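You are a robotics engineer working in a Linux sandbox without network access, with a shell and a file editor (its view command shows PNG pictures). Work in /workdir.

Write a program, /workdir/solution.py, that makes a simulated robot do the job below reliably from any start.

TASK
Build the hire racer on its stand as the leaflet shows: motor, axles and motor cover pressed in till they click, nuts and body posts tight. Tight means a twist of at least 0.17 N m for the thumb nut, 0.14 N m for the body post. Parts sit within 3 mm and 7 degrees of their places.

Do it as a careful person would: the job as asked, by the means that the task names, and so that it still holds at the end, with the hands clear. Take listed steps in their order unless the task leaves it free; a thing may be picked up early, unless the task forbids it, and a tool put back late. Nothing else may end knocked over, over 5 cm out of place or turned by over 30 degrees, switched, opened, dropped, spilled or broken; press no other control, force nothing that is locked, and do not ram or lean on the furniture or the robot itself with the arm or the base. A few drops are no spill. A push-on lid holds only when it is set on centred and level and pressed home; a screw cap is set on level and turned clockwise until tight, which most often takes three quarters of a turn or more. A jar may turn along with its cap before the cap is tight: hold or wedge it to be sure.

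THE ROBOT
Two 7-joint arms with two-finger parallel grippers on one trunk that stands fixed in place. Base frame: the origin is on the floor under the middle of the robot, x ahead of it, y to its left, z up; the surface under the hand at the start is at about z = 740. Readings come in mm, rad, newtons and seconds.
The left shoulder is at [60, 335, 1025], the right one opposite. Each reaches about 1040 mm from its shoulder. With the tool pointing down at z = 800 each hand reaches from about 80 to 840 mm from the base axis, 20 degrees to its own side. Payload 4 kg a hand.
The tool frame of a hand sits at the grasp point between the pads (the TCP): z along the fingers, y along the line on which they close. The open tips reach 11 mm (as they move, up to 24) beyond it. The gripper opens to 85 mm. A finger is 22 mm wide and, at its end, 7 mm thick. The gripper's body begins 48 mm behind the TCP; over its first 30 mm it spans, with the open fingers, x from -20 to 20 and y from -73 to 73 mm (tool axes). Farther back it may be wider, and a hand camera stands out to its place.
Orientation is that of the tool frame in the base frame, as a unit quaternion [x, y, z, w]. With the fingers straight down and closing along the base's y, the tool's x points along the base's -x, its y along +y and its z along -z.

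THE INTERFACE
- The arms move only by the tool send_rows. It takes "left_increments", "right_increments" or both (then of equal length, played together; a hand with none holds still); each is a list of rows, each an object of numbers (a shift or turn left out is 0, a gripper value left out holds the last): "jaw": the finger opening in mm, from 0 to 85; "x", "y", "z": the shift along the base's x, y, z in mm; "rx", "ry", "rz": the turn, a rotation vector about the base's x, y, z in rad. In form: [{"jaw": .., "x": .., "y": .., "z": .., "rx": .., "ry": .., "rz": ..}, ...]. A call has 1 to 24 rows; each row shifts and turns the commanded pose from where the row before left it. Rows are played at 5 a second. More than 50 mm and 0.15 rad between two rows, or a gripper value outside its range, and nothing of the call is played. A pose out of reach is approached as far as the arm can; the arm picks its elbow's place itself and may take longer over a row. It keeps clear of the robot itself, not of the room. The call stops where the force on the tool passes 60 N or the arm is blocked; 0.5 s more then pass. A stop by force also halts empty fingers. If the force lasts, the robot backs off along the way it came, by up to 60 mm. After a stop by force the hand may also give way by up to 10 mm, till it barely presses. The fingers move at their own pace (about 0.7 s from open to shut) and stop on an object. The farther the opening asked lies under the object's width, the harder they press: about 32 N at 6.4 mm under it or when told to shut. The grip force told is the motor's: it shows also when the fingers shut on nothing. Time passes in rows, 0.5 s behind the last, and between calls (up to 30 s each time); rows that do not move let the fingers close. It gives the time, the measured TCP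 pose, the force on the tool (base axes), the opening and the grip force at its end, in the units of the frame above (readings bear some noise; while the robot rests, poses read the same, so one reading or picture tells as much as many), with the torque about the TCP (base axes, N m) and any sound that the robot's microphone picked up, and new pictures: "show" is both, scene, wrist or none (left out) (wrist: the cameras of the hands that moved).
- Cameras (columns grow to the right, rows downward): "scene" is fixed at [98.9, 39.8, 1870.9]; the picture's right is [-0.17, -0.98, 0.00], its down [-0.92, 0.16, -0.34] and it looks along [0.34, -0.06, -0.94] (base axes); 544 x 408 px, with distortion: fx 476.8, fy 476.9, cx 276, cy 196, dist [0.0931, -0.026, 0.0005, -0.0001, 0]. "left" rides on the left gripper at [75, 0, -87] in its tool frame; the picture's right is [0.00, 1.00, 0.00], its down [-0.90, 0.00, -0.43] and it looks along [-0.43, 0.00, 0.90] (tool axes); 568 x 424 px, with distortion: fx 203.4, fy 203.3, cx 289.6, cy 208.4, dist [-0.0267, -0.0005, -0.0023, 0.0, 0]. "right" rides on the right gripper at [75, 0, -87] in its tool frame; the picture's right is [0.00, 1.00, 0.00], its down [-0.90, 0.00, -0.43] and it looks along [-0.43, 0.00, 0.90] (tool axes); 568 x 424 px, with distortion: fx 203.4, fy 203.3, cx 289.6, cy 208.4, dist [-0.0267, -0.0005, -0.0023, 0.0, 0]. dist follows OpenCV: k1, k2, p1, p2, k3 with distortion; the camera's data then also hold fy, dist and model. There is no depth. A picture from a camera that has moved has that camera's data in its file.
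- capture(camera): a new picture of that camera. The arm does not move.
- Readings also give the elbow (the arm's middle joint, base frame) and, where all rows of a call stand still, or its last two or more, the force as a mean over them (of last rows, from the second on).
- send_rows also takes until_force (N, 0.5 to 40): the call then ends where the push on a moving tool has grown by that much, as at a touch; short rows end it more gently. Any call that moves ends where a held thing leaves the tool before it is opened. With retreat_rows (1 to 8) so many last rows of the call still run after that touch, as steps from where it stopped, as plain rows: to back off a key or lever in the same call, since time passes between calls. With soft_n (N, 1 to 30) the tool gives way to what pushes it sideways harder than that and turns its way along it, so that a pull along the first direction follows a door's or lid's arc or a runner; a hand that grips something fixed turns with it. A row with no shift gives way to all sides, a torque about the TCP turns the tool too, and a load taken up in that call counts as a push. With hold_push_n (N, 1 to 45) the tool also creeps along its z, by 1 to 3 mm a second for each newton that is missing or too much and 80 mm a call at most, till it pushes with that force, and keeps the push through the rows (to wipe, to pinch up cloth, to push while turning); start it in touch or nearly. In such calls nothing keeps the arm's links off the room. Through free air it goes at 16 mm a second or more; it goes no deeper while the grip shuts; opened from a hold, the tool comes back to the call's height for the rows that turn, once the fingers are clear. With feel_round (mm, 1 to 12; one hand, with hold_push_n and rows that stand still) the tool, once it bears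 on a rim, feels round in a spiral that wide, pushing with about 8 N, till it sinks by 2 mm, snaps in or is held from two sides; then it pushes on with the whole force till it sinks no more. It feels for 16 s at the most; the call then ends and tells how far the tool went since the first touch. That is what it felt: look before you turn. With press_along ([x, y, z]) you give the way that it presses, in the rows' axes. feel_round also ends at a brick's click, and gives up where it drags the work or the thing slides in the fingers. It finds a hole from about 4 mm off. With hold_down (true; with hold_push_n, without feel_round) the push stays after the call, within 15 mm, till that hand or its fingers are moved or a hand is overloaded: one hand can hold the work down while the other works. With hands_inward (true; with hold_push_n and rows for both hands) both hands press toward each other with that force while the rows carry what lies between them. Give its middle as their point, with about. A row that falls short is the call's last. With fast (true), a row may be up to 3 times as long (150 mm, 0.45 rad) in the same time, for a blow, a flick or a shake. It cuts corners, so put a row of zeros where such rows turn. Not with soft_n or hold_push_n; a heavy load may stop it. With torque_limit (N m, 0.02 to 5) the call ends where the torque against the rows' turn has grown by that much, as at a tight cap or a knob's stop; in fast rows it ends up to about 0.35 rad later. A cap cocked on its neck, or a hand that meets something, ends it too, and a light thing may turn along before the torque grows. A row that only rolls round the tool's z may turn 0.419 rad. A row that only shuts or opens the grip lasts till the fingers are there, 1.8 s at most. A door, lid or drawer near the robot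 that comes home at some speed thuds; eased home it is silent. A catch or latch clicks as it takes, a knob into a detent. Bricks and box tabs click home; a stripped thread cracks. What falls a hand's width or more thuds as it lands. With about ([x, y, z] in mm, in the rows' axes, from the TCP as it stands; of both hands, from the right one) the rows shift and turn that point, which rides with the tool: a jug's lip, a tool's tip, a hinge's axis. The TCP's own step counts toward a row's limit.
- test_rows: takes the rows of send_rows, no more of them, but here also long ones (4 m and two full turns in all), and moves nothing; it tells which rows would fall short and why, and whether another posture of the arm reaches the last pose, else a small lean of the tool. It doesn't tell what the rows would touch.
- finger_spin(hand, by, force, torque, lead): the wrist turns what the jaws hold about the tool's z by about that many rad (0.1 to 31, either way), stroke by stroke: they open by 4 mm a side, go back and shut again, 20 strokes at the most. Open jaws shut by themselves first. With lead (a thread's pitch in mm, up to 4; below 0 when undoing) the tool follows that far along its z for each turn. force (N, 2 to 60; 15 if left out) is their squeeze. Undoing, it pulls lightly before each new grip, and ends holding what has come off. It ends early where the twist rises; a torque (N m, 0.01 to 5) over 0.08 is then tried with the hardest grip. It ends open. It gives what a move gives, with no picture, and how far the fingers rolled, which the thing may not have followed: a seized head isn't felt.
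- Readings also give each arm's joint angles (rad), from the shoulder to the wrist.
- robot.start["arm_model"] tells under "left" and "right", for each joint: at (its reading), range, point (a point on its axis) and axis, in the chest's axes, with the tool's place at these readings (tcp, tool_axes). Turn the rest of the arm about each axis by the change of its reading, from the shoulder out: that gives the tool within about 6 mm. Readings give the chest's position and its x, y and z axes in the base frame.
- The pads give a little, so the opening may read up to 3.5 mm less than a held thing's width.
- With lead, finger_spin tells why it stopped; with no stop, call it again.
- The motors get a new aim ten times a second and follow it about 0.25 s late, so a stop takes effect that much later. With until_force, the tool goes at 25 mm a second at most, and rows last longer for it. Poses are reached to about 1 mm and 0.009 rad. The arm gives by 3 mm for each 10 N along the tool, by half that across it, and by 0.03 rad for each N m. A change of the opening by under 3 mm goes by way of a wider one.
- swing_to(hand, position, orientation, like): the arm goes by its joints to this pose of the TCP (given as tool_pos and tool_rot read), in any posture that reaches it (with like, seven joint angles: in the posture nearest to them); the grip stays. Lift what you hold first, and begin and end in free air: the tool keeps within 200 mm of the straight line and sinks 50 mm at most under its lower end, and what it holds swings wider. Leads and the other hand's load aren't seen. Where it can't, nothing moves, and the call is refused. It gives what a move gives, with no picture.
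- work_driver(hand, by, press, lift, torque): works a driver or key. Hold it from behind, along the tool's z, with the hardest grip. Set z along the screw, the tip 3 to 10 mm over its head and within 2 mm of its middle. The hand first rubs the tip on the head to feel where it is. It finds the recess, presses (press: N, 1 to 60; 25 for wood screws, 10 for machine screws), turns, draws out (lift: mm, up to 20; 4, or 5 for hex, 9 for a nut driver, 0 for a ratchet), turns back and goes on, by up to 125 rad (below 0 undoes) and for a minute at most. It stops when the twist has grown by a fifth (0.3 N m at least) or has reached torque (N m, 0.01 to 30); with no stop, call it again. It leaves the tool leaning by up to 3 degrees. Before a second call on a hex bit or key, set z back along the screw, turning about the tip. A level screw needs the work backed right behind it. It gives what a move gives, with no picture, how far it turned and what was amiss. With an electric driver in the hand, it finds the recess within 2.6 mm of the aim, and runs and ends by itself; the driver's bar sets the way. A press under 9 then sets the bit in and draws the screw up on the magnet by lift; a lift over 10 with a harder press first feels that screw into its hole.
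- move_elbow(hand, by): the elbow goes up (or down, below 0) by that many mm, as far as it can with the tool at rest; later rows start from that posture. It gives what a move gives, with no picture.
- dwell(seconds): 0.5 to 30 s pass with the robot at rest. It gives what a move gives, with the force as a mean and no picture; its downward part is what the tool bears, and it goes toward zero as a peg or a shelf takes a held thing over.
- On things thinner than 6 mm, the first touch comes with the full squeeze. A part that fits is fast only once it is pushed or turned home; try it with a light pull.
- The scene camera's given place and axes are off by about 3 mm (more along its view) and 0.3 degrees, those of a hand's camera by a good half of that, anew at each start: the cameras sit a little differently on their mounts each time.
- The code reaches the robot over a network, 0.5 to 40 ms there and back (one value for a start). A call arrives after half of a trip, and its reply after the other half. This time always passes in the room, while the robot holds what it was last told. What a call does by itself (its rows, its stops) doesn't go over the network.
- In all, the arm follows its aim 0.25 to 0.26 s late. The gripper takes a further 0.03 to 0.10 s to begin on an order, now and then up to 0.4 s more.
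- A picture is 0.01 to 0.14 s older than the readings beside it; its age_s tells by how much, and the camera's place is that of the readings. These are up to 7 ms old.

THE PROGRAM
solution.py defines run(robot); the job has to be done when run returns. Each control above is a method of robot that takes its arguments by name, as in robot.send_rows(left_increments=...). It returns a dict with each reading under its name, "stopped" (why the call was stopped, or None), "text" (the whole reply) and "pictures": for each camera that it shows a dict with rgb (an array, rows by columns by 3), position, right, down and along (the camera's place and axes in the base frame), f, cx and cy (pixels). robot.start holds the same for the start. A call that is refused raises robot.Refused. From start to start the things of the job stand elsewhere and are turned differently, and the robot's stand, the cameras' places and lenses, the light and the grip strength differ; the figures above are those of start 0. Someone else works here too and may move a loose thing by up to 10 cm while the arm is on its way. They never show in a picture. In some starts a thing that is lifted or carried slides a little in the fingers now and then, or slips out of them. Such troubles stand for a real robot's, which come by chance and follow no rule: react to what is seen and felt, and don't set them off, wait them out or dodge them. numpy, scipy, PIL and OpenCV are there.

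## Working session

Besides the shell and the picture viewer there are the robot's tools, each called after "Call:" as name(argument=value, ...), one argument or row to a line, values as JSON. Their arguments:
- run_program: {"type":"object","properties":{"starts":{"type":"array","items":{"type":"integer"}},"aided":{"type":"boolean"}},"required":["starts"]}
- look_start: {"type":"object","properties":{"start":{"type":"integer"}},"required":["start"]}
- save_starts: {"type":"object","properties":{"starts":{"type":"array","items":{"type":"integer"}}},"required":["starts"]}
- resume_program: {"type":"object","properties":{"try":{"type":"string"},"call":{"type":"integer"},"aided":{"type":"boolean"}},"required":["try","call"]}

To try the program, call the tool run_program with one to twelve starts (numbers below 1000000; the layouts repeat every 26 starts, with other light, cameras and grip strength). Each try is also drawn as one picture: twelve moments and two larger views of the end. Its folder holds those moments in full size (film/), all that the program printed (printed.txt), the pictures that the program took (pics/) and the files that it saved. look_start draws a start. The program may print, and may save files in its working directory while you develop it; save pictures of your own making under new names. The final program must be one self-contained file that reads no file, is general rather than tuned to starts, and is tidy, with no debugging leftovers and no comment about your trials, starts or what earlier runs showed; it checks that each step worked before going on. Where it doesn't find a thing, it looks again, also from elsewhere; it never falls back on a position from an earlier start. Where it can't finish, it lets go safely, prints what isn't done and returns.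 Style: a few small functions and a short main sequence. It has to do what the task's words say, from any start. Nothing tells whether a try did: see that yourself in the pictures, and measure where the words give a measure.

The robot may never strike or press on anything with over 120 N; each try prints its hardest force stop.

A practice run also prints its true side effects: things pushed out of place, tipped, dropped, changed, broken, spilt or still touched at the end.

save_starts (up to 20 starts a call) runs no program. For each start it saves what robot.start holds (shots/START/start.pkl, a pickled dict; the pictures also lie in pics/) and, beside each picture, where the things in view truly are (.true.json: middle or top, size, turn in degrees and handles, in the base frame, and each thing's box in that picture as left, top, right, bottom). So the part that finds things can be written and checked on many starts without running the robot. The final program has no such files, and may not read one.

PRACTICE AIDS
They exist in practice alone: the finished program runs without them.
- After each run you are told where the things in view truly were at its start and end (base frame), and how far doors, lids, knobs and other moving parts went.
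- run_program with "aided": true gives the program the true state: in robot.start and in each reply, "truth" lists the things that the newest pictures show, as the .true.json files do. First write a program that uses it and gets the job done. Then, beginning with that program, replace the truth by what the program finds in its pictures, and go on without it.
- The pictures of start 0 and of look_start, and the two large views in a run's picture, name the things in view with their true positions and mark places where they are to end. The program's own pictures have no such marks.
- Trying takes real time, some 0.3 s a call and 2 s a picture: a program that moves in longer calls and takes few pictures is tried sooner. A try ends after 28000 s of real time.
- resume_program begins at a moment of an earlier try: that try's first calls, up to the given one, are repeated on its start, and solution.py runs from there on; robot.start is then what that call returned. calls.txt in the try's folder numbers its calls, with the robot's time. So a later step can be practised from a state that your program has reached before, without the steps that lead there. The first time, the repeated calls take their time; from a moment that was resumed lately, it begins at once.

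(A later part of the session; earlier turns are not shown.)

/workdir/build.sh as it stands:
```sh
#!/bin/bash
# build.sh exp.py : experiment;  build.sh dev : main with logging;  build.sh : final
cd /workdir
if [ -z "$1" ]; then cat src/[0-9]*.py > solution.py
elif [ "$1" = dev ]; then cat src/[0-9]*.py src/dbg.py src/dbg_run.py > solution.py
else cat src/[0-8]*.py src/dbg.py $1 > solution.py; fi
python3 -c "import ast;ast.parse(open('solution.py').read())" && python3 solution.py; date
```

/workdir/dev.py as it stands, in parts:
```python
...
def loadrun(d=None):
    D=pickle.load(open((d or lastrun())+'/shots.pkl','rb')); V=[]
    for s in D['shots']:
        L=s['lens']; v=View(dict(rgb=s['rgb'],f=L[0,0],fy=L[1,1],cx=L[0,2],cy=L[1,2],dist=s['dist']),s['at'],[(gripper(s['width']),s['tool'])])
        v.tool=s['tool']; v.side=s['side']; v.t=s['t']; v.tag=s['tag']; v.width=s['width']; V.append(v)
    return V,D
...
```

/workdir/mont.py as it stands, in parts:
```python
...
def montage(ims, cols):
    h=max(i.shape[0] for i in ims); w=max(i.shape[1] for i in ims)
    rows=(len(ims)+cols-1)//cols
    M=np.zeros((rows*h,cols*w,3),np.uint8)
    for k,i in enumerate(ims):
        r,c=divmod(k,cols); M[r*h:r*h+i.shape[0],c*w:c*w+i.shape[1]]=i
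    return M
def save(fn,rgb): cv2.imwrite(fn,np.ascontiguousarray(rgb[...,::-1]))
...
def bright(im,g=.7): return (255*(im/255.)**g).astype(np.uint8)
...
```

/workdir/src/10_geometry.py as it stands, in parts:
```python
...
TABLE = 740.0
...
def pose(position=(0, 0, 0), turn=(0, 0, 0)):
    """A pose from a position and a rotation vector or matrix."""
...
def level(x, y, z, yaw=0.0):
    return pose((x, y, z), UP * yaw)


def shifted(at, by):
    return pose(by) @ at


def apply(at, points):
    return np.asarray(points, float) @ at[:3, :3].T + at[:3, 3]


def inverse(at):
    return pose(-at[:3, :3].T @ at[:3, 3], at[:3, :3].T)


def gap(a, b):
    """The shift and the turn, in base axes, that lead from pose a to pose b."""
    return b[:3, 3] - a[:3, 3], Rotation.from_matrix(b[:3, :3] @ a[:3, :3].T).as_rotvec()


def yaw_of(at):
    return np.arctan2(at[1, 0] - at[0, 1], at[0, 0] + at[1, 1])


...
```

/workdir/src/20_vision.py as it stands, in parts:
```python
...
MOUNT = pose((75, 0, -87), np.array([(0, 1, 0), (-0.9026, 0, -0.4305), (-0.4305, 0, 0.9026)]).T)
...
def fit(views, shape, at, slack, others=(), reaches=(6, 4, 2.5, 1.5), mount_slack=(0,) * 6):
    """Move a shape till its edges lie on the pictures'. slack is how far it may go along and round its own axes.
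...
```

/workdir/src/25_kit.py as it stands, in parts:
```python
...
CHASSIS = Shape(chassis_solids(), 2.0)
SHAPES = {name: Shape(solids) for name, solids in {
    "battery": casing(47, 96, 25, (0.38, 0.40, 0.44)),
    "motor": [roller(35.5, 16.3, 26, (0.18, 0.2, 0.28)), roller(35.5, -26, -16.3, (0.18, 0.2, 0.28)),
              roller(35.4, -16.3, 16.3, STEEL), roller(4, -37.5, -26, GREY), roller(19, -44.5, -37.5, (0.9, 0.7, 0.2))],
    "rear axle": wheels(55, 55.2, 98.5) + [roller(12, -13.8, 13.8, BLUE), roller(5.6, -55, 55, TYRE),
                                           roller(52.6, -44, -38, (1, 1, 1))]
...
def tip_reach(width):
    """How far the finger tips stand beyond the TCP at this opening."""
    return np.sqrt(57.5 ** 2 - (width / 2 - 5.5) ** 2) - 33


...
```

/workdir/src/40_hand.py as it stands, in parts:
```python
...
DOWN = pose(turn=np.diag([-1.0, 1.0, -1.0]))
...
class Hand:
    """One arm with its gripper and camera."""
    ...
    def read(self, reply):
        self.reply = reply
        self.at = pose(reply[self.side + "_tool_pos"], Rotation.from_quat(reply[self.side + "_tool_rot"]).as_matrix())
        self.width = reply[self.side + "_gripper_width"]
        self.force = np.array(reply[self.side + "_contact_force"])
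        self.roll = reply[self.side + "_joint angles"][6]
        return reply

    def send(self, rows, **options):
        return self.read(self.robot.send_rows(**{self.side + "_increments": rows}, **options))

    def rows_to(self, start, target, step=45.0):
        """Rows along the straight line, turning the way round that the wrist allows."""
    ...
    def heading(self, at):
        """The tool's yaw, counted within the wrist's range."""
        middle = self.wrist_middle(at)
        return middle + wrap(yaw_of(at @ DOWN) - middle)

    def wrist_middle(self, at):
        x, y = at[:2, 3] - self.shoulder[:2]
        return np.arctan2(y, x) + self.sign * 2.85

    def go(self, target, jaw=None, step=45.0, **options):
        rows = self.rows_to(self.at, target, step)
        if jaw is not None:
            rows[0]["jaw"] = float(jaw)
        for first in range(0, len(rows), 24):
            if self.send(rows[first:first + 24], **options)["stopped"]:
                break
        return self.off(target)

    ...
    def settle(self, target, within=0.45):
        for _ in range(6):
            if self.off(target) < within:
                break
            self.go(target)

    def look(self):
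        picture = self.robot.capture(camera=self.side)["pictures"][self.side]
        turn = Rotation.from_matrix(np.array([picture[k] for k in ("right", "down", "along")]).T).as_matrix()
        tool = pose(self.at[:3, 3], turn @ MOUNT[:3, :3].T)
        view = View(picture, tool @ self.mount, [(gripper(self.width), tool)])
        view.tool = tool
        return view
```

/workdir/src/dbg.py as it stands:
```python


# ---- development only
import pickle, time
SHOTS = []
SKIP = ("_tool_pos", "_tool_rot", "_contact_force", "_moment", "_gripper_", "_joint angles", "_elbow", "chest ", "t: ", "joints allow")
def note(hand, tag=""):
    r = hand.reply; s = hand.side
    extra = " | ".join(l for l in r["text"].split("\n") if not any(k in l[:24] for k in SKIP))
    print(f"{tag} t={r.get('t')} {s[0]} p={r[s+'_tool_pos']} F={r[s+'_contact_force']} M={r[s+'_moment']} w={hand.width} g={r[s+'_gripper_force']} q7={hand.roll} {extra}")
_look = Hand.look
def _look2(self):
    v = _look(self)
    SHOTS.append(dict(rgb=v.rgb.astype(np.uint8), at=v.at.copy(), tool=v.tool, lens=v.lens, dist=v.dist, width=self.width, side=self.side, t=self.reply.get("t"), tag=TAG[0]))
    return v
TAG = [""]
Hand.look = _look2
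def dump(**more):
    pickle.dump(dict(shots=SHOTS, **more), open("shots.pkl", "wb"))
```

```bash
cd /workdir && cat mont.py t.py; ls runs/007_start0 runs/007_start0/pics | head -40; cat runs/007_start0/printed.txt | cut -c1-260; cat shots/0/pics/*scene*.true.json | head -c 3000
```

```text
import sys, pickle, numpy as np, cv2
def montage(ims, cols):
    h=max(i.shape[0] for i in ims); w=max(i.shape[1] for i in ims)
    rows=(len(ims)+cols-1)//cols
    M=np.zeros((rows*h,cols*w,3),np.uint8)
    for k,i in enumerate(ims):
        r,c=divmod(k,cols); M[r*h:r*h+i.shape[0],c*w:c*w+i.shape[1]]=i
    return M
def save(fn,rgb): cv2.imwrite(fn,np.ascontiguousarray(rgb[...,::-1]))
def load(s): return pickle.load(open(f'/workdir/shots/{s}/start.pkl','rb'))
def K(p): return np.array([[p['f'],0,p['cx']],[0,p.get('fy',p['f']),p['cy']],[0,0,1.]])
def Rc(p): return np.array([p['right'],p['down'],p['along']],float)
def ray(p,uv):
    n=cv2.undistortPoints(np.array(uv,float).reshape(-1,1,2),K(p),np.array(p['dist'],float)).reshape(-1,2)
    return np.c_[n,np.ones(len(n))]@Rc(p)
def onz(p,uv,z):
    r=ray(p,uv); o=np.array(p['position']); return o+r*((z-o[2])/r[:,2])[:,None]
def proj(p,X):
    c=(np.array(X,float).reshape(-1,3)-p['position'])@Rc(p).T
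    x,y=c[:,0]/c[:,2],c[:,1]/c[:,2]; k1,k2,p1,p2,k3=p['dist']; r2=x*x+y*y
    d=1+k1*r2+k2*r2*r2+k3*r2**3
    return np.c_[p['f']*(x*d+2*p1*x*y+p2*(r2+2*x*x))+p['cx'],p['fy']*(y*d+p1*(r2+2*y*y)+2*p2*x*y)+p['cy']]
def tri(ps,uvs):
    A=np.zeros((3,3));b=np.zeros(3)
    for p,uv in zip(ps,uvs):
        r=ray(p,uv)[0]; r/=np.linalg.norm(r); M=np.eye(3)-np.outer(r,r); A+=M; b+=M@np.array(p['position'])
    return np.linalg.solve(A,b)
def ortho(p,x0,x1,y0,y1,z,res):
    # picture right = -y, picture up = +x
    Y,X=np.meshgrid(np.arange(y1,y0,-res),np.arange(x1,x0,-res))
    q=proj(p,np.c_[X.ravel(),Y.ravel(),np.full(X.size,z)]).reshape(*X.shape,2).astype(np.float32)
    return cv2.remap(p['rgb'],q[...,0],q[...,1],cv2.INTER_CUBIC)
def bright(im,g=.7): return (255*(im/255.)**g).astype(np.uint8)
CAM=np.array([75,0,-87.]); CR=np.array([[0,1,0],[-.9026,0,-.4305],[-.4305,0,.9026]]).T
def fixed(p,dz=-0.,dc=0.):
    q=dict(p); t,R=p['tool']; q['position']=t+Rc(p).T@CR.T@CAM+dz*np.array(p['along']); q['cx']=p['cx']+dc; q['cy']=p['cy']+dc; return q
def plane(p,O,a,b,a0,a1,b0,b1,res,grid=10):
    """view on the plane O+u*a+v*b; u right, v up; with ticks"""
    U,V=np.meshgrid(np.arange(a0,a1,res),np.arange(b1,b0,-res))
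    q=proj(p,np.array(O)+U.reshape(-1,1)*np.array(a)+V.reshape(-1,1)*np.array(b)).reshape(*U.shape,2).astype(np.float32)
    im=bright(cv2.remap(p['rgb'],q[...,0],q[...,1],cv2.INTER_CUBIC))
    return ticks(im,a0,a1,b0,b1,res,grid) if grid else im
def ticks(im,a0,a1,b0,b1,res,grid):
    im=np.ascontiguousarray(im)
    us=np.arange(np.ceil(a0/grid)*grid,a1,grid); vs=np.arange(np.ceil(b0/grid)*grid,b1,grid)
    for u in us:
        x=int(round((u-a0)/res))
        for v in vs: cv2.circle(im,(x,int(round((b1-v)/res))),1,(255,0,255) if u and v else (0,255,0),-1)
        if grid/res>30 or int(u/grid)%2==0: cv2.putText(im,f'{u:.0f}',(x-12,12),0,.4,(255,0,0),1)
    for v in vs: cv2.putText(im,f'{v:.0f}',(0,int((b1-v)/res)+4),0,.4,(255,0,0),1)
    return im
from dev import *
import time
V,D=loadrun('runs/007_start0')
for W in (V[:4],V[4:8]):
    car=level(520,-50,740,np.pi/2); C=np.eye(4)
    for it in range(3):
        t=time.time()
        car,sh,c=fit(W,CHASSIS,car,(5,5,0,0,0,.05),reaches=(5,3,2,1.5) if it==0 else (1.5,)*3,mount_slack=(2,2,2,.005,.005,.005)); C=C@c
        g=gap(np.eye(4),C); print(car[:3,3],np.degrees(yaw_of(car)),sh,g[0],g[1]*1e3,time.time()-t)
    for v in W:
        a,sh,_=fit([v],CHASSIS,car,(5,5,5,.05,.05,.05),reaches=(2,1.5,1.5)); g=gap(car,a); print('   ',g[0],g[1]*1e3,sh)
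L=[]
for v in V[8:]:
    g=v.cover[0]; v.cover=[]; L.append(overlay(v,[(Shape(g[0].solids,2),g[1])],1.5,(0,180,568,424)))
save('v/a.png',montage(L+[overlay(v,[(CHASSIS,car)],1.5,(0,40,568,284)) for v in V[4:6]],2))
runs/007_start0:
calls.txt
film
film.png
pics
printed.txt
shots.pkl
solution.py

runs/007_start0/pics:
000_left.json
000_left.png
000_right.json
000_right.png
000_scene.json
000_scene.png
005_left.json
005_left.png
007_left.json
007_left.png
010_left.json
010_left.png
012_left.json
012_left.png
018_right.json
018_right.png
020_right.json
020_right.png
023_right.json
023_right.png
025_right.json
025_right.png
038_left.json
038_left.png
045_left.json
045_left.png
053_left.json
053_left.png
060_left.json
060_left.png
3.9963277512335695
 t=6.4 l p=[551.6, -137.4, 864.9] F=[0.4, 0.5, -0.2] M=[-0.06, 0.06, 0.02] w=85.2 g=0.2 q7=2.131 
2.521418835771334
 t=9.2 l p=[519.7, 97.4, 855.7] F=[0.1, -0.4, 0.6] M=[0.02, -0.03, 0.0] w=85.2 g=0.0 q7=1.091 
1.0518986802082235
 t=12.2 l p=[485.7, -50.3, 864.3] F=[-0.2, 0.4, 0.4] M=[0.0, -0.04, -0.03] w=85.2 g=0.1 q7=-0.515 
0.6693264883860472
 t=15.4 l p=[516.5, -195.2, 865.3] F=[-0.8, -0.7, -0.1] M=[-0.01, 0.01, -0.01] w=85.2 g=0.1 q7=-2.149 
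left [519.68821848 -49.87394795 740.        ] 90.43927023968591 0.6127712557808609 (array([ 0.26099507, -0.54189544,  0.03095448]), array([-0.00531109,  0.00242298, -0.00744219]))
2.0343573791429774
 t=26.6 r p=[553.7, -146.6, 863.8] F=[-0.9, 0.1, 0.0] M=[0.02, -0.07, -0.01] w=85.1 g=0.1 q7=2.14 
1.3031909481629964
 t=29.5 r p=[521.3, 25.2, 854.8] F=[0.8, -0.8, 0.5] M=[-0.02, 0.01, -0.02] w=85.1 g=0.1 q7=0.675 
1.1333949416575633
 t=33.3 r p=[485.1, -49.0, 865.4] F=[0.2, -0.3, -0.3] M=[0.04, 0.0, -0.01] w=85.1 g=0.0 q7=-0.604 
0.8495347287832066
 t=36.0 r p=[515.8, -125.3, 865.8] F=[-0.5, 1.1, -0.1] M=[0.02, -0.02, 0.01] w=85.1 g=0.0 q7=-1.655 
right [520.01008841 -50.12348475 740.        ] 89.79212721551725 0.6153268219383922 (array([ 0.08431211,  0.13454308, -0.59313731]), array([0.00366755, 0.00171942, 0.00283103]))
{'stopped': None, 'text': 'right hand would fall short: row 1 (row 1: joint 4 at its end (1 is at the shoulder); short by 58.0 mm and 0.227 rad; no clear posture reaches the last pose from here; it does with the tool turned by [0.0, -0.524, 0.0] rad about the 
{'stopped': None, 'text': 'every row is in reach', 'every row is in reach': '', 'truth': [{'name': 'short battery', 'centre': [374.0, 379.0, 752.0], 'size': [47.0, 96.0, 25.0], 'yaw': -146.0, 'tilt': 0, 'foot_top_z': [740.0, 765.0]}, {'name': 'steering servo',
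{'stopped': None, 'text': 'right hand would fall short: row 1 (row 1: joint 6, 7 at its end (1 is at the shoulder); short by 21.0 mm and 0.454 rad; another posture of the arm reaches the last pose)', 'right hand would fall short': 'row 1 (row 1: joint 6, 7 at 
open t=47.4 l p=[330.7, 199.0, 787.1] F=[-1.0, 0.2, 0.5] M=[-0.02, -0.01, 0.0] w=85.2 g=0.0 q7=1.306 left_mean force: [0.02, -0.16, -0.29] | right_mean force: [-0.06, -0.19, 0.01]
touch t=49.8 l p=[330.8, 198.4, 750.9] F=[-0.2, 0.0, 0.8] M=[0.0, -0.01, 0.02] w=85.2 g=0.0 q7=1.307 stopped in row 9 (left hand): the force on the tool changed by as much as was asked; the commanded pose now lies on the row's line, as far along as the tool go
11.014202253363628
dwell t=51.3 l p=[330.9, 198.3, 751.0] F=[-0.2, 1.5, 0.9] M=[0.0, -0.02, 0.0] w=85.2 g=0.1 q7=1.307 left_mean force: [-0.44, 0.33, 0.83] | right_mean force: [-0.02, 0.0, -0.15]
up t=52.0 l p=[331.2, 199.2, 781.1] F=[0.3, -0.3, -0.5] M=[0.01, 0.01, -0.02] w=85.2 g=0.0 q7=1.297 
open t=54.0 l p=[329.2, 199.8, 788.9] F=[1.2, 0.1, 0.1] M=[0.03, -0.01, -0.01] w=47.4 g=0.1 q7=1.292 left_mean force: [-0.04, 0.12, 0.17] | right_mean force: [0.31, -0.1, 0.01]
touch t=56.0 l p=[329.9, 200.1, 761.3] F=[-0.4, -0.4, 1.1] M=[0.05, -0.07, -0.04] w=47.4 g=0.2 q7=1.295 stopped in row 7 (left hand): the force on the tool changed by as much as was asked; the commanded pose now lies on the row's line, as far along as the tool
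21.609980772748855
dwell t=57.5 l p=[330.0, 199.1, 761.6] F=[-0.7, -0.2, -0.7] M=[0.0, -0.01, 0.0] w=47.4 g=0.0 q7=1.293 left_mean force: [-0.07, -0.01, 0.2] | right_mean force: [-0.01, 0.15, -0.16]
up t=58.3 l p=[330.3, 198.0, 791.5] F=[-0.5, 0.4, 0.1] M=[0.02, 0.01, 0.01] w=47.4 g=0.0 q7=1.276 
open t=60.3 l p=[329.7, 200.5, 789.5] F=[-1.1, 0.2, 0.0] M=[0.02, 0.0, 0.03] w=20.1 g=0.0 q7=1.272 left_mean force: [0.16, -0.04, 0.2] | right_mean force: [-0.19, 0.03, 0.12]
touch t=62.3 l p=[328.4, 201.3, 764.2] F=[-0.3, -0.4, 0.9] M=[-0.02, 0.01, 0.01] w=20.1 g=0.1 q7=1.276 stopped in row 7 (left hand): the force on the tool changed by as much as was asked; the commanded pose now lies on the row's line, as far along as the tool 
24.323642591866054
dwell t=63.8 l p=[328.6, 201.3, 764.2] F=[-0.3, -0.1, -0.4] M=[0.01, 0.03, -0.01] w=20.1 g=0.3 q7=1.274 left_mean force: [-0.32, 0.0, 0.05] | right_mean force: [0.18, 0.1, -0.15]
up t=64.5 l p=[329.2, 200.6, 795.5] F=[-0.5, 0.7, -0.4] M=[-0.03, 0.01, 0.01] w=20.1 g=0.1 q7=1.26 
open t=66.0 l p=[329.6, 200.2, 789.2] F=[-0.6, -0.2, -0.1] M=[0.01, 0.01, 0.01] w=0.0 g=23.0 q7=1.269 left_mean force: [-0.24, 0.28, 0.43] | right_mean force: [0.44, -0.06, -0.08]
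touch t=67.9 l p=[330.0, 200.8, 763.9] F=[0.1, 0.1, 1.8] M=[0.03, -0.01, -0.02] w=0.0 g=22.7 q7=1.269 stopped in row 7 (left hand): the force on the tool changed by as much as was asked; the commanded pose now lies on the row's line, as far along as the tool g
24.23635208501674
dwell t=69.5 l p=[330.2, 200.7, 763.9] F=[0.7, -0.1, 0.6] M=[-0.03, 0.01, 0.03] w=0.0 g=23.2 q7=1.271 left_mean force: [0.09, -0.01, 0.3] | right_mean force: [0.19, -0.07, -0.12]
up t=70.2 l p=[330.9, 201.7, 793.3] F=[-0.5, 0.5, -0.4] M=[0.01, 0.0, -0.03] w=0.0 g=23.3 q7=1.262 
far t=75.4 l p=[777.8, 399.2, 864.1] F=[-1.0, 1.0, -1.0] M=[-0.03, 0.0, 0.0] w=0.0 g=23.2 q7=1.744 left hand out of reach, approached as far as the arm can: row 3 (row 3: joint 4 at its end (1 is at the shoulder); short by 46.0 mm and 0.0 rad)
dict_keys(['stopped', 'text', 't', 'left_tool_pos', 'left_tool_rot', 'left_contact_force', 'left_moment', 'left_gripper_width', 'left_gripper_force', 'left_joint angles', 'left_elbow', 'left hand out of reach, approached as far as the arm can', 'right_tool_pos
back t=78.4 l p=[599.8, 398.6, 901.3] F=[0.3, 0.6, -0.3] M=[0.05, 0.03, 0.02] w=0.0 g=22.9 q7=1.901 
{"time_s": 0.0, "things": [{"name": "short battery", "centre": [374.0, 379.0, 752.0], "size": [47.0, 96.0, 25.0], "yaw": -146.0, "tilt": 0, "foot_top_z": [740.0, 765.0], "box": [88, 253, 137, 298]}, {"name": "steering servo", "centre": [465.0, 302.0, 756.0], "size": [20.0, 40.0, 32.0], "yaw": -95.0, "tilt": 0, "foot_top_z": [740.0, 772.0], "box": [138, 223, 149, 242]}, {"name": "speed controller", "centre": [594.0, 160.0, 750.0], "size": [36.0, 32.0, 20.0], "yaw": -120.0, "tilt": 0, "foot_top_z": [740.0, 760.0], "box": [187, 166, 206, 184]}, {"name": "radio receiver", "centre": [493.0, 382.0, 748.0], "size": [34.0, 24.0, 16.0], "yaw":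 56.0, "tilt": 0, "foot_top_z": [740.0, 756.0], "box": [101, 220, 120, 236]}, {"name": "lap transponder", "centre": [552.0, 327.0, 747.0], "size": [21.0, 16.0, 15.0], "yaw": -158.0, "tilt": 0, "foot_top_z": [740.0, 755.0], "box": [128, 198, 137, 208]}, {"name": "battery brace", "centre": [458.0, 121.0, 747.0], "size": [136.0, 18.0, 14.0], "yaw": 93.0, "tilt": 0, "foot_top_z": [740.0, 754.0], "box": [192, 215, 247, 233]}, {"name": "foam bumper", "centre": [765.0, 287.0, 750.0], "size": [128.0, 42.0, 20.0], "yaw": 112.0, "tilt": 0, "foot_top_z": [740.0, 760.0], "box": [128, 108, 167, 136]}, {"name": "aerial tube", "centre": [617.0, -264.0, 803.0], "size": [7.0, 7.0, 110.0], "yaw": -95.0, "tilt": 2, "foot_top_z": [748.0, 858.0]}, {"name": "electric motor", "centre": [441.0, -309.0, 758.0], "size": [36.0, 71.0, 36.0], "yaw": -68.0, "tilt": 11, "foot_top_z": [736.0, 779.0], "box": [380, 186, 407, 216]}, {"name": "rear axle", "centre": [442.0, -436.0, 768.0], "size": [56.0, 200.0, 56.0], "yaw": -70.0, "tilt": 7, "foot_top_z": [736.0, 799.0], "box": [410, 151, 479, 230]}, {"name": "front axle", "centre": [396.0, -85.0, 766.0], "size": [52.0, 196.0, 52.0], "yaw": -5.0, "tilt": 8, "foot_top_z": [737.0, 795.0], "box": [265, 217, 349, 245]}, {"name": "motor cover", "centre": [776.0, -408.0, 748.0], "size": [62.0, 71.0, 16.0], "yaw": -103.0, "tilt": 0, "foot_top_z": [740.0, 756.0]}, {"name": "thumb nut", "centre": [641.0, -60.0, 747.0], "size": [24.0, 24.0, 14.0], "yaw": 57.0, "tilt": 0, "foot_top_z": [740.0, 754.0], "box": [274, 141, 283, 151]}, {"name": "thumb nut", "centre": [363.0, -264.0, 747.0], "size": [24.0, 24.0, 14.0], "yaw": -59.0, "tilt": 0, "foot_top_z": [740.0, 754.0], "box": [376, 229, 387, 240]}, {"name": "body post", "centre": [419.0, -532.0, 771.0], "size": [20.0,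 20.0, 62.0], "yaw": -1.0, "tilt": 0, "foot_top_z": [740.0, 802.0], "box": [477, 186, 493, 200]}, {"name": "body post", "centre": [645.0, -191.0, 771.0], "size": [20.0, 20.0, 62.0], "yaw": 74.0, "tilt": 0, "foot_top_z": [740.0, 802.0], "box": [323, 125, 332, 141]}]}
```

View /workdir/start0/pics/000_scene.png

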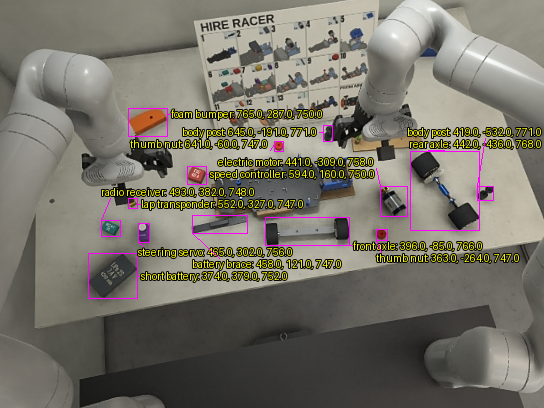

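```bash
cd /workdir && python3 -c "
from dev import *
V,D=loadrun('runs/007_start0')
save('v/a.png',montage([bright(v.rgb.astype(np.uint8)) for v in V[:4]],2))
"; cat runs/007_start0/calls.txt | head -20
```

```text
1 2.9 s send_rows
2 4.1 s send_rows
3 6.4 s send_rows
4 6.4 s capture
5 9.2 s send_rows
6 9.2 s capture
7 12.2 s send_rows
8 12.3 s capture
9 15.4 s send_rows
10 15.4 s capture
11 21.1 s send_rows
12 23.1 s send_rows
13 26.6 s send_rows
14 26.6 s capture
15 29.5 s send_rows
16 29.6 s capture
17 33.3 s send_rows
18 33.3 s capture
19 36.0 s send_rows
20 36.0 s capture
```

View /workdir/v/a.png

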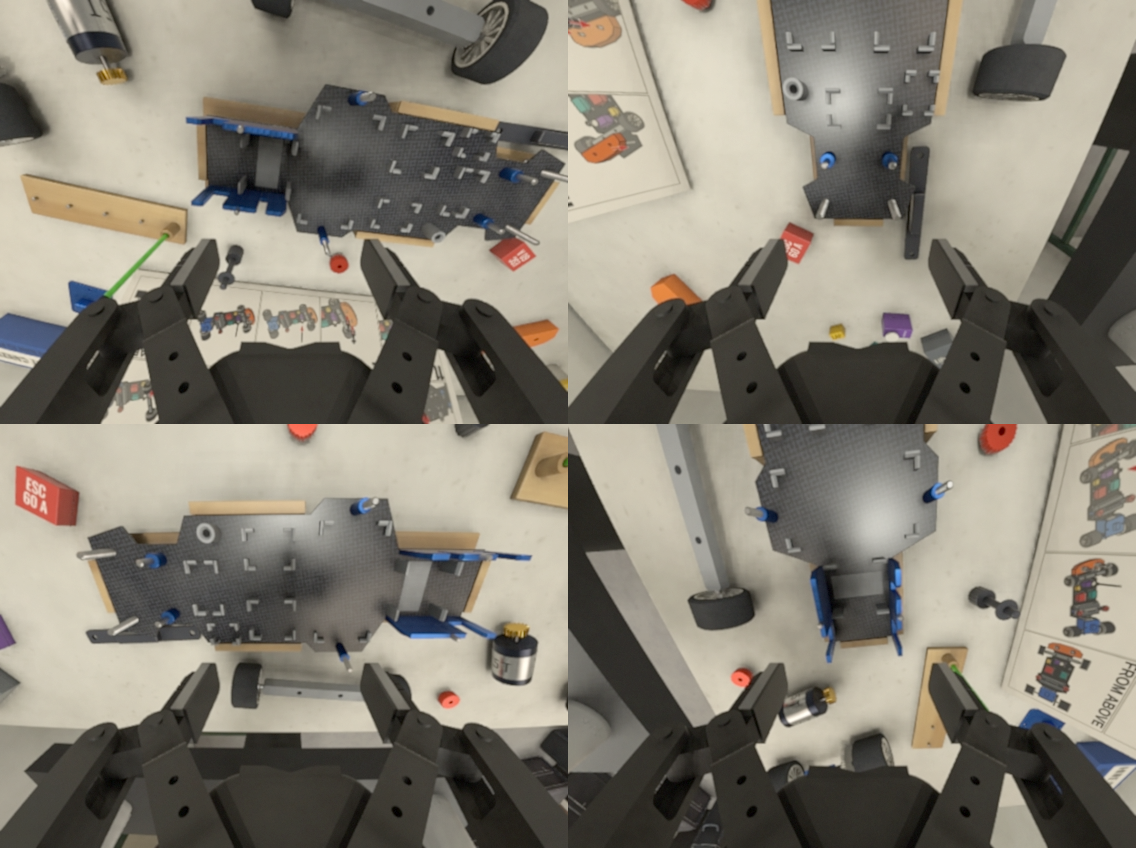

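```bash
cd /workdir && python3 - <<'E'
import re
s=open('src/40_hand.py').read()
s=s.replace('''    def go(self, target, jaw=None, step=45.0, **options):
        rows = self.rows_to(self.at, target, step)
''','''    def go(self, target, jaw=None, step=45.0, rest=1, **options):
        rows = self.rows_to(self.at, target, step) + [{"z": 0.0}] * rest
''')
s=s.replace("self.go(target)\n\n    def look","self.go(target, rest=0)\n\n    def look")
open('src/40_hand.py','w').write(s)
E
cat > explib.py <<'E'
TRUE = {"battery": ("short battery", 0), "servo": ("steering servo", 180), "speed controller": ("speed controller", 0), "receiver": ("radio receiver", 0),
        "transponder": ("lap transponder", 0), "battery brace": ("battery brace", 90), "bumper": ("foam bumper", -90), "aerial": ("aerial tube", 0),
        "motor": ("electric motor", 180), "rear axle": ("rear axle", 180), "front axle": ("front axle", 0), "motor cover": ("motor cover", 0),
        "thumb nut": ("thumb nut", 0), "body post": ("body post", 0)}
REST = {"motor": 17.8, "rear axle": 27.6, "front axle": 25.6, "aerial": 8}
def true_poses(things, name):
    out = []
    for t in things:
        if t["name"] == TRUE[name][0]:
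            at = level(*t["centre"][:2], TABLE + REST.get(name, 0), np.radians(t["yaw"] + TRUE[name][1]))
            m = SHAPES[name].middle
            out.append(at @ pose((-m[0], -m[1], 0)))
    return out
# name: seat, closing yaws, width, tip z, first contact above seat
P = {"battery": ((-50, 0, 33), (90, -90), 47, 10, 7.3), "motor": ((-110, 0, 51.5), (90, -90), 35.5, -9, 14), "rear axle": ((-147, 0, 53), (90, -90), 12, -6, 24),
     "motor cover": ((-127, 0, 71.5), (0, 180), 14, 4, 6.2), "receiver": ((16, -31, 33), (90, -90), 34, 8.5, 7.3), "speed controller": ((16, 29, 33), (90, -90), 36, 9, 7.3),
     "transponder": ((62, 43, 33), (0, 180), 16, 8.5, 7.3), "servo": ((72, 0, 33), (90, -90), 20, 12, 7.3), "battery brace": ((-50, 0, 58), (90, -90), 11, 4, 16),
     "thumb nut": ((-50, 59.5, 61), (0, 90, 180, -90), 23.4, 3.5, 13), "front axle": ((108, 0, 51), (90, -90), 16, -5, 15), "bumper": ((148, 0, 33), (90, -90), 41.5, 8, 29.5),
     "body post": ((148, 30, 53), (0, 90, 180, -90), 19.4, 4, 9.5), "aerial": ((60, -43, 35), (0, 90, 180, -90), 4.6, 75, 15.5)}
def fmt(a): return np.round(np.r_[a[:3, 3], np.degrees(Rotation.from_matrix(a[:3, :3]).as_rotvec())], 2).tolist()
def margin(hand, at): return np.pi - abs(hand.heading(at) - hand.wrist_middle(at))
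def lifted(at, z): return shifted(at, (0, 0, z - at[2, 3]))
def travel(hand, target, z=900, jaw=None):
    if hand.at[2, 3] < z - 5: hand.go(lifted(hand.at, z), rest=0)
    hand.go(lifted(target, z), jaw=jaw, rest=0); hand.go(target)
def park(hand): travel(hand, level(350, 450 * hand.sign, 950, 1.5 * hand.sign) @ DOWN, 950)
def calibrate(hand, car):
    views = []
    for x, y, yaw, z in ((-90, 35, 0.3, 125), (110, 0, 1.57, 115), (0, -35, 3.14, 125), (-110, 0, 4.6, 125)):
        yaw *= hand.sign
        spot = apply(car, (x, 0, z))
        hand.go(level(*spot, yaw) @ pose((35, 0, 0)) @ DOWN, rest=4); note(hand)
        views.append(hand.look())
    for k in range(2):
        car, share, corr = fit(views, CHASSIS, car, (5, 5, 0, 0, 0, .05), reaches=(5, 3, 2, 1.5) if k == 0 else (1.5, 1.5), mount_slack=(2, 2, 2, .005, .005, .005))
        hand.mount = hand.mount @ corr
    print(hand.side, fmt(car), share, gap(MOUNT, hand.mount), np.round(hand.mount, 6).tolist())
    return car
def pick(hand, name, at, car, seat=None, yaws=None):
    seat0, yaws0, width, tip, first = P[name]; TAG[0] = name
    goal = car @ pose(seat or seat0); shape = SHAPES[name]
    cx = 2.75 if name == "bumper" else 0
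    grips = [level(cx, 0, tip + tip_reach(width), np.radians(y)) @ DOWN for y in yaws or yaws0]
    grip = max(grips, key=lambda g: min(margin(hand, at @ g), margin(hand, goal @ g)))
    travel(hand, at @ grip @ pose((-20, 0, -45 if name != "aerial" else -70)), jaw=85); hand.send([{"z": 0}] * 2)
    slack = (5, 5, 0, 0, .3 if name == "front axle" else 0, 0 if len(yaws0) == 4 else .1) if name != "aerial" else (5, 5, 0, .05, .05, 0)
    at2, share, _ = fit([hand.look()], shape, at, slack, [(CHASSIS, car)])
    print(name, "seen", fmt(inverse(at) @ at2), share)
    if name == "front axle": at = level(*at2[:3, 3], yaw_of(at2))
    else: at = at2
    hand.go(at @ grip @ pose((0, 0, -30)), jaw=width + 16); hand.settle(at @ grip @ pose((0, 0, -30)), 1)
    hand.go(at @ grip, until_force=15, rest=0); note(hand, "down"); hand.settle(at @ grip, .7)
    hand.send([{"jaw": 0}]); note(hand, "shut")
    held = inverse(hand.at) @ at
    hand.go(shifted(hand.at, (0, 0, 30)), step=15); note(hand, "up")
    return held, goal, grip
def carry(hand, name, held, goal, grip, car):
    first = P[name][4]; shape = SHAPES[name]; round_ = len(P[name][1]) == 4
    over = shifted(goal @ inverse(held), (0, 0, first + 20))
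    travel(hand, over, z=900 if name != "aerial" else 960); hand.send([{"z": 0}] * 2)
    v = hand.look()
    a, share, _ = fit([v], shape, v.tool @ held, (3, 3, .5, .03, .03, 0 if round_ else .05), [(CHASSIS, car)], reaches=(5, 3, 2, 1.5))
    print(name, "in hand: vs nominal", fmt(grip @ held), fmt(grip @ inverse(v.tool) @ a), share)
    c2, share, _ = fit([v], CHASSIS, car, (2, 2, 0, 0, 0, .02), [(shape, a)], reaches=(2, 1.5))
    print("car", fmt(inverse(car) @ c2), share)
    return inverse(v.tool) @ a
def insert(hand, name, held, goal, force=8):
    first = P[name][4]; end = goal @ inverse(held)
    over = shifted(end, (0, 0, first + 3))
    hand.go(over); hand.settle(over, .3); print("over", fmt(inverse(goal) @ hand.at @ held))
    hand.send([{"z": -2}] * int(first / 2 + 5), until_force=force); note(hand, "touch"); print("   at", fmt(inverse(goal) @ hand.at @ held))
    return end
def where(hand, held, goal, tag=""):
    note(hand, tag); print("   at", fmt(inverse(goal) @ hand.at @ held))
def release(hand, name, car, goal, extra=7):
    hand.send([{"jaw": P[name][2] + extra}]); note(hand, "open")
    hand.go(shifted(hand.at, (0, 0, 45 if name not in ("aerial", "body post") else 70)), step=20, rest=0); hand.send([{"jaw": 85}, {"z": 0}])
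    a, share, _ = fit([hand.look()], SHAPES[name], goal, (2, 2, 2, .03, .03, .03), [(CHASSIS, car)], reaches=(4, 2, 1.5))
    print(name, "placed", fmt(inverse(goal) @ a), share)
E
cat > exp1.py <<'E'
def run(robot):
    L, R = Hand(robot, "left"), Hand(robot, "right")
    things = robot.start["truth"]
    car = level(520, -50, TABLE, np.pi / 2)
    try:
        park(R); L.go(level(450, 200, 950, .3) @ DOWN)
        calibrate(L, car)
        name = "battery"
        held, goal, grip = pick(L, name, true_poses(things, name)[0], car)
        held = carry(L, name, held, goal, grip, car); insert(L, name, held, goal); release(L, name, car, goal)
        park(L); R.go(level(450, -200, 950, -.3) @ DOWN)
        calibrate(R, car)
        for name in ("motor", "rear axle"):
            held, goal, grip = pick(R, name, true_poses(things, name)[0], car)
            held = carry(R, name, held, goal, grip, car); insert(R, name, held, goal)
            for f in (10, 15, 20, 25, 30):
                R.send([{"z": 0}] * 5, hold_push_n=f); where(R, held, goal, f"push {f}")
            release(R, name, car, goal)
    finally:
        dump()
E
cat explib.py exp1.py > exp.py; ./build.sh exp.py
```

```text
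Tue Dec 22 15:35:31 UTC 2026
```

Call:
run_program(
  starts=[0],
  aided=true,
)

```text
start 0: the program ran to its end; ended at 157 s after 125 calls; force stops 0; side effects: none; picture: runs/008_start0/film.png
truly, at the start (base frame, mm): short battery middle [374.0, 379.0, 752.0], turned -146.0 degrees; steering servo middle [465.0, 302.0, 756.0], turned -95.0 degrees; speed controller middle [594.0, 160.0, 750.0], turned -120.0 degrees; radio receiver middle [493.0, 382.0, 748.0], turned 56.0 degrees; lap transponder middle [552.0, 327.0, 747.0], turned -158.0 degrees; battery brace middle [458.0, 121.0, 747.0], turned 93.0 degrees; foam bumper middle [765.0, 287.0, 750.0], turned 112.0 degrees; aerial tube middle [617.0, -264.0, 803.0], turned -95.0 degrees; electric motor middle [441.0, -309.0, 758.0], turned -68.0 degrees; rear axle middle [442.0, -436.0, 768.0], turned -70.0 degrees; front axle middle [396.0, -85.0, 766.0], turned -5.0 degrees; motor cover middle [776.0, -408.0, 748.0], turned -103.0 degrees; thumb nut middle [641.0, -60.0, 747.0], turned 57.0 degrees; thumb nut middle [363.0, -264.0, 747.0], turned -59.0 degrees; body post middle [419.0, -532.0, 771.0], turned -1.0 degrees; body post middle [645.0, -191.0, 771.0], turned 74.0 degrees
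truly, at the end (base frame, mm): short battery middle [519.0, -100.0, 789.0], turned 89.0 degrees; steering servo middle [465.0, 302.0, 756.0], turned -95.0 degrees; speed controller middle [594.0, 160.0, 750.0], turned -120.0 degrees; radio receiver middle [493.0, 382.0, 748.0], turned 56.0 degrees; lap transponder middle [552.0, 327.0, 747.0], turned -158.0 degrees; battery brace middle [458.0, 121.0, 747.0], turned 93.0 degrees; foam bumper middle [765.0, 287.0, 750.0], turned 112.0 degrees; aerial tube middle [617.0, -264.0, 803.0], turned -95.0 degrees; electric motor middle [529.0, -160.0, 792.0], turned -90.0 degrees; rear axle middle [520.0, -197.0, 794.0], turned -90.0 degrees; front axle middle [396.0, -85.0, 766.0], turned -5.0 degrees; motor cover middle [776.0, -408.0, 748.0], turned -103.0 degrees; thumb nut middle [641.0, -60.0, 747.0], turned 57.0 degrees; thumb nut middle [363.0, -264.0, 747.0], turned -59.0 degrees; body post middle [419.0, -532.0, 771.0], turned -1.0 degrees; body post middle [645.0, -191.0, 771.0], turned 74.0 degrees
.05, -0.67, 2.53, -0.3, 0.16, 0.02] 0.5774058577405857
rear axle seen [-0.04, -0.21, 0.0, 0.0, 0.0, -0.37] 0.7464985994397759
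down t=125.7 r p=[442.6, -436.6, 787.4] F=[-0.6, 0.1, -0.1] M=[0.0, -0.01, 0.01] w=28.3 g=0.0 q7=0.627 
shut t=129.8 r p=[441.9, -436.1, 786.2] F=[-0.9, 0.1, 0.0] M=[-0.02, -0.02, -0.01] w=12.8 g=31.8 q7=0.621 left_mean force: [-0.05, 0.0, -0.04] | right_mean force: [-0.39, -0.11, -0.21]
up t=130.9 r p=[443.1, -436.0, 815.6] F=[0.3, 0.5, -0.6] M=[0.02, 0.0, 0.0] w=12.8 g=31.4 q7=0.618 
rear axle in hand: vs nominal [0.11, -0.28, -0.1, 0.19, -0.26, -0.18] [-0.05, -1.35, 0.49, 0.32, 0.66, -0.05] 0.6328502415458938
car [-0.46, 0.52, 0.0, 0.0, 0.0, 0.05] 0.4837779379956741
over [0.08, -0.12, 27.7, 0.09, -0.03, 0.41]
touch t=144.8 r p=[518.5, -196.8, 812.2] F=[0.8, -0.2, -1.4] M=[-0.02, -0.11, -0.1] w=12.8 g=31.6 q7=-0.239 heard: snap | stopped in row 16 (right hand): the force on the tool changed by as much as was asked; the commanded pose now lies on the row's line, as far along as the tool got
   at [0.34, 0.04, 1.2, -0.02, 0.08, 0.41]
push 10 t=146.3 r p=[518.5, -196.8, 812.2] F=[-1.7, -1.8, 7.2] M=[-0.06, 0.07, -0.03] w=12.8 g=31.6 q7=-0.239 left_mean force: [0.02, 0.07, 0.14] | right_mean force: [-1.83, -1.21, 7.4]
   at [0.34, 0.04, 1.2, -0.02, 0.08, 0.41]
push 15 t=147.9 r p=[518.5, -196.8, 812.2] F=[-4.2, -1.3, 13.1] M=[-0.11, 0.15, 0.0] w=12.8 g=31.7 q7=-0.239 left_mean force: [0.03, -0.02, 0.16] | right_mean force: [-3.28, -1.99, 12.91]
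   at [0.34, 0.04, 1.2, -0.02, 0.08, 0.41]
push 20 t=149.4 r p=[518.6, -196.8, 812.2] F=[-5.8, -3.8, 19.3] M=[-0.06, 0.18, -0.02] w=12.8 g=31.8 q7=-0.237 left_mean force: [-0.03, 0.25, -0.02] | right_mean force: [-5.23, -2.44, 18.39]
   at [0.38, -0.06, 1.2, -0.02, -0.03, 0.41]
push 25 t=150.9 r p=[518.7, -196.9, 812.2] F=[-6.6, -3.1, 22.3] M=[-0.01, 0.22, -0.05] w=12.8 g=32.0 q7=-0.237 left_mean force: [-0.1, -0.12, -0.07] | right_mean force: [-6.44, -2.8, 22.95]
   at [0.28, -0.16, 1.2, -0.02, -0.03, 0.41]
push 30 t=152.4 r p=[518.7, -196.9, 812.1] F=[-7.0, -4.0, 27.8] M=[-0.06, 0.23, -0.03] w=12.8 g=31.5 q7=-0.237 left_mean force: [-0.08, -0.05, -0.13] | right_mean force: [-7.01, -3.91, 27.57]
   at [0.28, -0.19, 1.1, -0.14, -0.03, 0.52]
open t=154.2 r p=[519.1, -198.1, 812.6] F=[0.2, -2.5, 0.4] M=[-0.02, 0.01, 0.01] w=18.4 g=0.0 q7=-0.239 left_mean force: [0.25, -0.47, -0.01] | right_mean force: [-0.23, -1.74, 0.35]
rear axle placed [0.46, -0.21, 1.47, -0.01, 0.84, 0.39] 0.6581059390048154
```

```bash
cd /workdir; sed -i 's/"joints allow")/"joints allow", "_mean force")/' src/dbg.py; sed 's/left_mean force.*//; s/; the commanded pose now.*//' runs/008_start0/printed.txt | cut -c1-330
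```

```text
 t=8.2 l p=[555.7, -131.1, 866.5] F=[-0.3, -0.2, 1.4] M=[-0.03, -0.01, -0.01] w=85.2 g=0.0 q7=1.993 
 t=11.6 l p=[518.5, 96.2, 854.6] F=[-0.6, 1.2, 0.4] M=[0.01, -0.01, -0.03] w=85.2 g=0.1 q7=1.091 
 t=15.3 l p=[483.8, -50.9, 865.9] F=[0.0, 0.0, -0.2] M=[-0.03, -0.01, -0.02] w=85.2 g=0.1 q7=-0.504 
 t=18.9 l p=[516.5, -195.6, 865.1] F=[0.2, 0.1, -0.3] M=[-0.01, -0.02, -0.02] w=85.2 g=0.1 q7=-2.147 
left [520.0, -50.07, 740.0, 0.0, 0.0, 89.97] 0.6259199425596841 (array([-0.49284903,  0.07373264,  0.36257002]), array([-5.29981427e-04, -1.65715209e-03,  2.25517396e-05])) [[-2.2e-05, -0.901885, -0.431995, 74.507151], [1.0, -0.000249, 0.000468, 0.073733], [-0.00053, -0.431995, 0.901885, -86.63743], [0.0, 0.0, 0.0, 1.0]]
battery seen [-0.26, 0.86, 0.0, 0.0, 0.0, -0.22] 0.9937106918238994
down t=30.3 l p=[376.2, 377.8, 771.3] F=[-0.4, 0.5, 0.1] M=[0.0, 0.0, -0.02] w=63.0 g=0.0 q7=0.983 
shut t=34.1 l p=[374.9, 378.5, 772.5] F=[0.2, 0.5, 2.3] M=[-0.04, 0.05, -0.03] w=47.2 g=31.6 q7=0.988 
up t=35.3 l p=[374.2, 378.2, 801.1] F=[-0.4, -0.1, -1.3] M=[0.01, -0.01, 0.0] w=47.2 g=31.8 q7=1.002 
battery in hand: vs nominal [0.21, -0.2, -0.89, -0.26, -0.01, 0.24] [1.89, -2.3, -4.08, -3.02, -3.35, 1.22] 0.6339869281045751
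car [0.14, 0.16, 0.0, 0.0, 0.0, -0.02] 0.6196581196581197
over [0.28, -0.2, 10.1, -0.27, -0.02, -0.03]
touch t=49.7 l p=[520.2, -99.9, 818.2] F=[0.5, 0.5, -0.5] M=[-0.02, -0.07, 0.0] w=46.9 g=31.7 q7=2.126 stopped in row 6 (left hand): the force on the tool changed by as much as was asked
   at [-0.48, -1.01, 9.41, -0.61, 0.55, 0.11]
open t=50.6 l p=[519.4, -99.4, 818.0] F=[-0.8, 1.1, 0.2] M=[0.02, 0.05, 0.01] w=54.3 g=0.0 q7=2.128 
battery placed [-0.67, 1.91, 1.73, -1.74, 2.26, -1.55] 0.7967914438502673
 t=64.4 r p=[553.3, -149.2, 862.4] F=[0.4, 0.3, 0.2] M=[0.0, 0.02, -0.02] w=85.1 g=0.0 q7=2.033 
 t=67.8 r p=[522.1, 23.1, 855.8] F=[1.0, 0.2, 0.8] M=[0.01, 0.01, -0.02] w=85.1 g=0.1 q7=0.698 
 t=71.6 r p=[484.8, -50.3, 865.9] F=[0.6, 0.3, -1.0] M=[0.02, 0.0, -0.01] w=85.1 g=0.1 q7=-0.579 
 t=75.1 r p=[514.5, -125.0, 864.5] F=[0.2, 0.4, -0.4] M=[0.01, 0.02, 0.0] w=85.1 g=0.0 q7=-1.648 
right [519.99, -50.59, 740.0, 0.0, 0.0, 89.95] 0.5687537447573398 (array([ 0.51497079, -0.27659422, -0.18661128]), array([-0.00300345,  0.00119148, -0.00207602])) [[0.002074, -0.903112, -0.429421, 75.514971], [0.999993, 0.000583, 0.003604, -0.276594], [-0.003005, -0.429425, 0.903107, -87.186611], [0.0, 0.0, 0.0, 1.0]]
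motor seen [0.29, -0.5, 0.0, 0.0, 0.0, 0.3] 0.7796610169491526
down t=85.3 r p=[431.6, -312.5, 772.9] F=[0.6, 0.0, -0.4] M=[0.0, -0.02, -0.01] w=51.2 g=0.1 q7=0.33 
shut t=89.9 r p=[432.5, -312.6, 772.0] F=[-0.4, -0.7, 0.6] M=[0.0, -0.01, 0.0] w=35.1 g=31.9 q7=0.332 
up t=91.0 r p=[432.5, -312.6, 801.8] F=[0.3, 0.5, -0.6] M=[0.03, 0.01, 0.01] w=35.1 g=32.1 q7=0.332 
motor in hand: vs nominal [0.48, -0.43, -0.02, 0.2, -0.16, -0.07] [-0.1, -0.55, 0.31, -0.25, 0.23, -0.12] 0.5914396887159533
car [-0.82, 0.28, 0.0, 0.0, 0.0, 0.02] 0.5097451274362819
over [0.1, 0.04, 16.73, 0.09, 0.23, -0.01]
touch t=105.5 r p=[519.2, -159.8, 806.2] F=[0.3, -0.2, 0.5] M=[0.02, -0.01, 0.0] w=35.1 g=31.5 q7=-0.318 heard: snap | stopped in row 12 (right hand): the force on the tool changed by as much as was asked
   at [0.1, 0.34, 0.83, 0.09, 0.23, -0.01]
push 10 t=107.0 r p=[519.2, -159.8, 806.2] F=[-1.9, -0.8, 8.6] M=[-0.02, 0.1, 0.03] w=35.1 g=31.2 q7=-0.318 
   at [0.1, 0.34, 0.83, 0.09, 0.23, -0.01]
push 15 t=108.5 r p=[519.2, -159.8, 806.2] F=[-4.1, -1.4, 13.8] M=[-0.06, 0.15, -0.02] w=35.1 g=31.8 q7=-0.318 
   at [0.1, 0.34, 0.83, 0.09, 0.23, -0.01]
push 20 t=110.0 r p=[519.3, -159.7, 806.2] F=[-5.1, -2.5, 19.8] M=[-0.09, 0.19, 0.02] w=35.1 g=31.2 q7=-0.318 
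   at [0.2, 0.24, 0.83, 0.09, 0.23, -0.01]
push 25 t=111.6 r p=[519.3, -159.7, 806.2] F=[-6.3, -3.0, 22.8] M=[-0.1, 0.21, 0.0] w=35.1 g=32.0 q7=-0.318 
   at [0.2, 0.24, 0.83, 0.09, 0.23, -0.01]
push 30 t=113.1 r p=[519.4, -159.7, 806.1] F=[-7.6, -3.9, 28.1] M=[-0.07, 0.17, -0.01] w=35.1 g=32.0 q7=-0.319 
   at [0.2, 0.08, 0.73, -0.14, 0.23, -0.01]
open t=114.9 r p=[519.1, -159.8, 806.2] F=[-0.2, 0.3, 1.2] M=[-0.01, 0.0, 0.02] w=42.4 g=0.0 q7=-0.321 
motor placed [0.05, -0.67, 2.53, -0.3, 0.16, 0.02] 0.5774058577405857
rear axle seen [-0.04, -0.21, 0.0, 0.0, 0.0, -0.37] 0.7464985994397759
down t=125.7 r p=[442.6, -436.6, 787.4] F=[-0.6, 0.1, -0.1] M=[0.0, -0.01, 0.01] w=28.3 g=0.0 q7=0.627 
shut t=129.8 r p=[441.9, -436.1, 786.2] F=[-0.9, 0.1, 0.0] M=[-0.02, -0.02, -0.01] w=12.8 g=31.8 q7=0.621 
up t=130.9 r p=[443.1, -436.0, 815.6] F=[0.3, 0.5, -0.6] M=[0.02, 0.0, 0.0] w=12.8 g=31.4 q7=0.618 
rear axle in hand: vs nominal [0.11, -0.28, -0.1, 0.19, -0.26, -0.18] [-0.05, -1.35, 0.49, 0.32, 0.66, -0.05] 0.6328502415458938
car [-0.46, 0.52, 0.0, 0.0, 0.0, 0.05] 0.4837779379956741
over [0.08, -0.12, 27.7, 0.09, -0.03, 0.41]
touch t=144.8 r p=[518.5, -196.8, 812.2] F=[0.8, -0.2, -1.4] M=[-0.02, -0.11, -0.1] w=12.8 g=31.6 q7=-0.239 heard: snap | stopped in row 16 (right hand): the force on the tool changed by as much as was asked
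   at [0.34, 0.04, 1.2, -0.02, 0.08, 0.41]
push 10 t=146.3 r p=[518.5, -196.8, 812.2] F=[-1.7, -1.8, 7.2] M=[-0.06, 0.07, -0.03] w=12.8 g=31.6 q7=-0.239 
   at [0.34, 0.04, 1.2, -0.02, 0.08, 0.41]
push 15 t=147.9 r p=[518.5, -196.8, 812.2] F=[-4.2, -1.3, 13.1] M=[-0.11, 0.15, 0.0] w=12.8 g=31.7 q7=-0.239 
   at [0.34, 0.04, 1.2, -0.02, 0.08, 0.41]
push 20 t=149.4 r p=[518.6, -196.8, 812.2] F=[-5.8, -3.8, 19.3] M=[-0.06, 0.18, -0.02] w=12.8 g=31.8 q7=-0.237 
   at [0.38, -0.06, 1.2, -0.02, -0.03, 0.41]
push 25 t=150.9 r p=[518.7, -196.9, 812.2] F=[-6.6, -3.1, 22.3] M=[-0.01, 0.22, -0.05] w=12.8 g=32.0 q7=-0.237 
   at [0.28, -0.16, 1.2, -0.02, -0.03, 0.41]
push 30 t=152.4 r p=[518.7, -196.9, 812.1] F=[-7.0, -4.0, 27.8] M=[-0.06, 0.23, -0.03] w=12.8 g=31.5 q7=-0.237 
   at [0.28, -0.19, 1.1, -0.14, -0.03, 0.52]
open t=154.2 r p=[519.1, -198.1, 812.6] F=[0.2, -2.5, 0.4] M=[-0.02, 0.01, 0.01] w=18.4 g=0.0 q7=-0.239 
rear axle placed [0.46, -0.21, 1.47, -0.01, 0.84, 0.39] 0.6581059390048154
```

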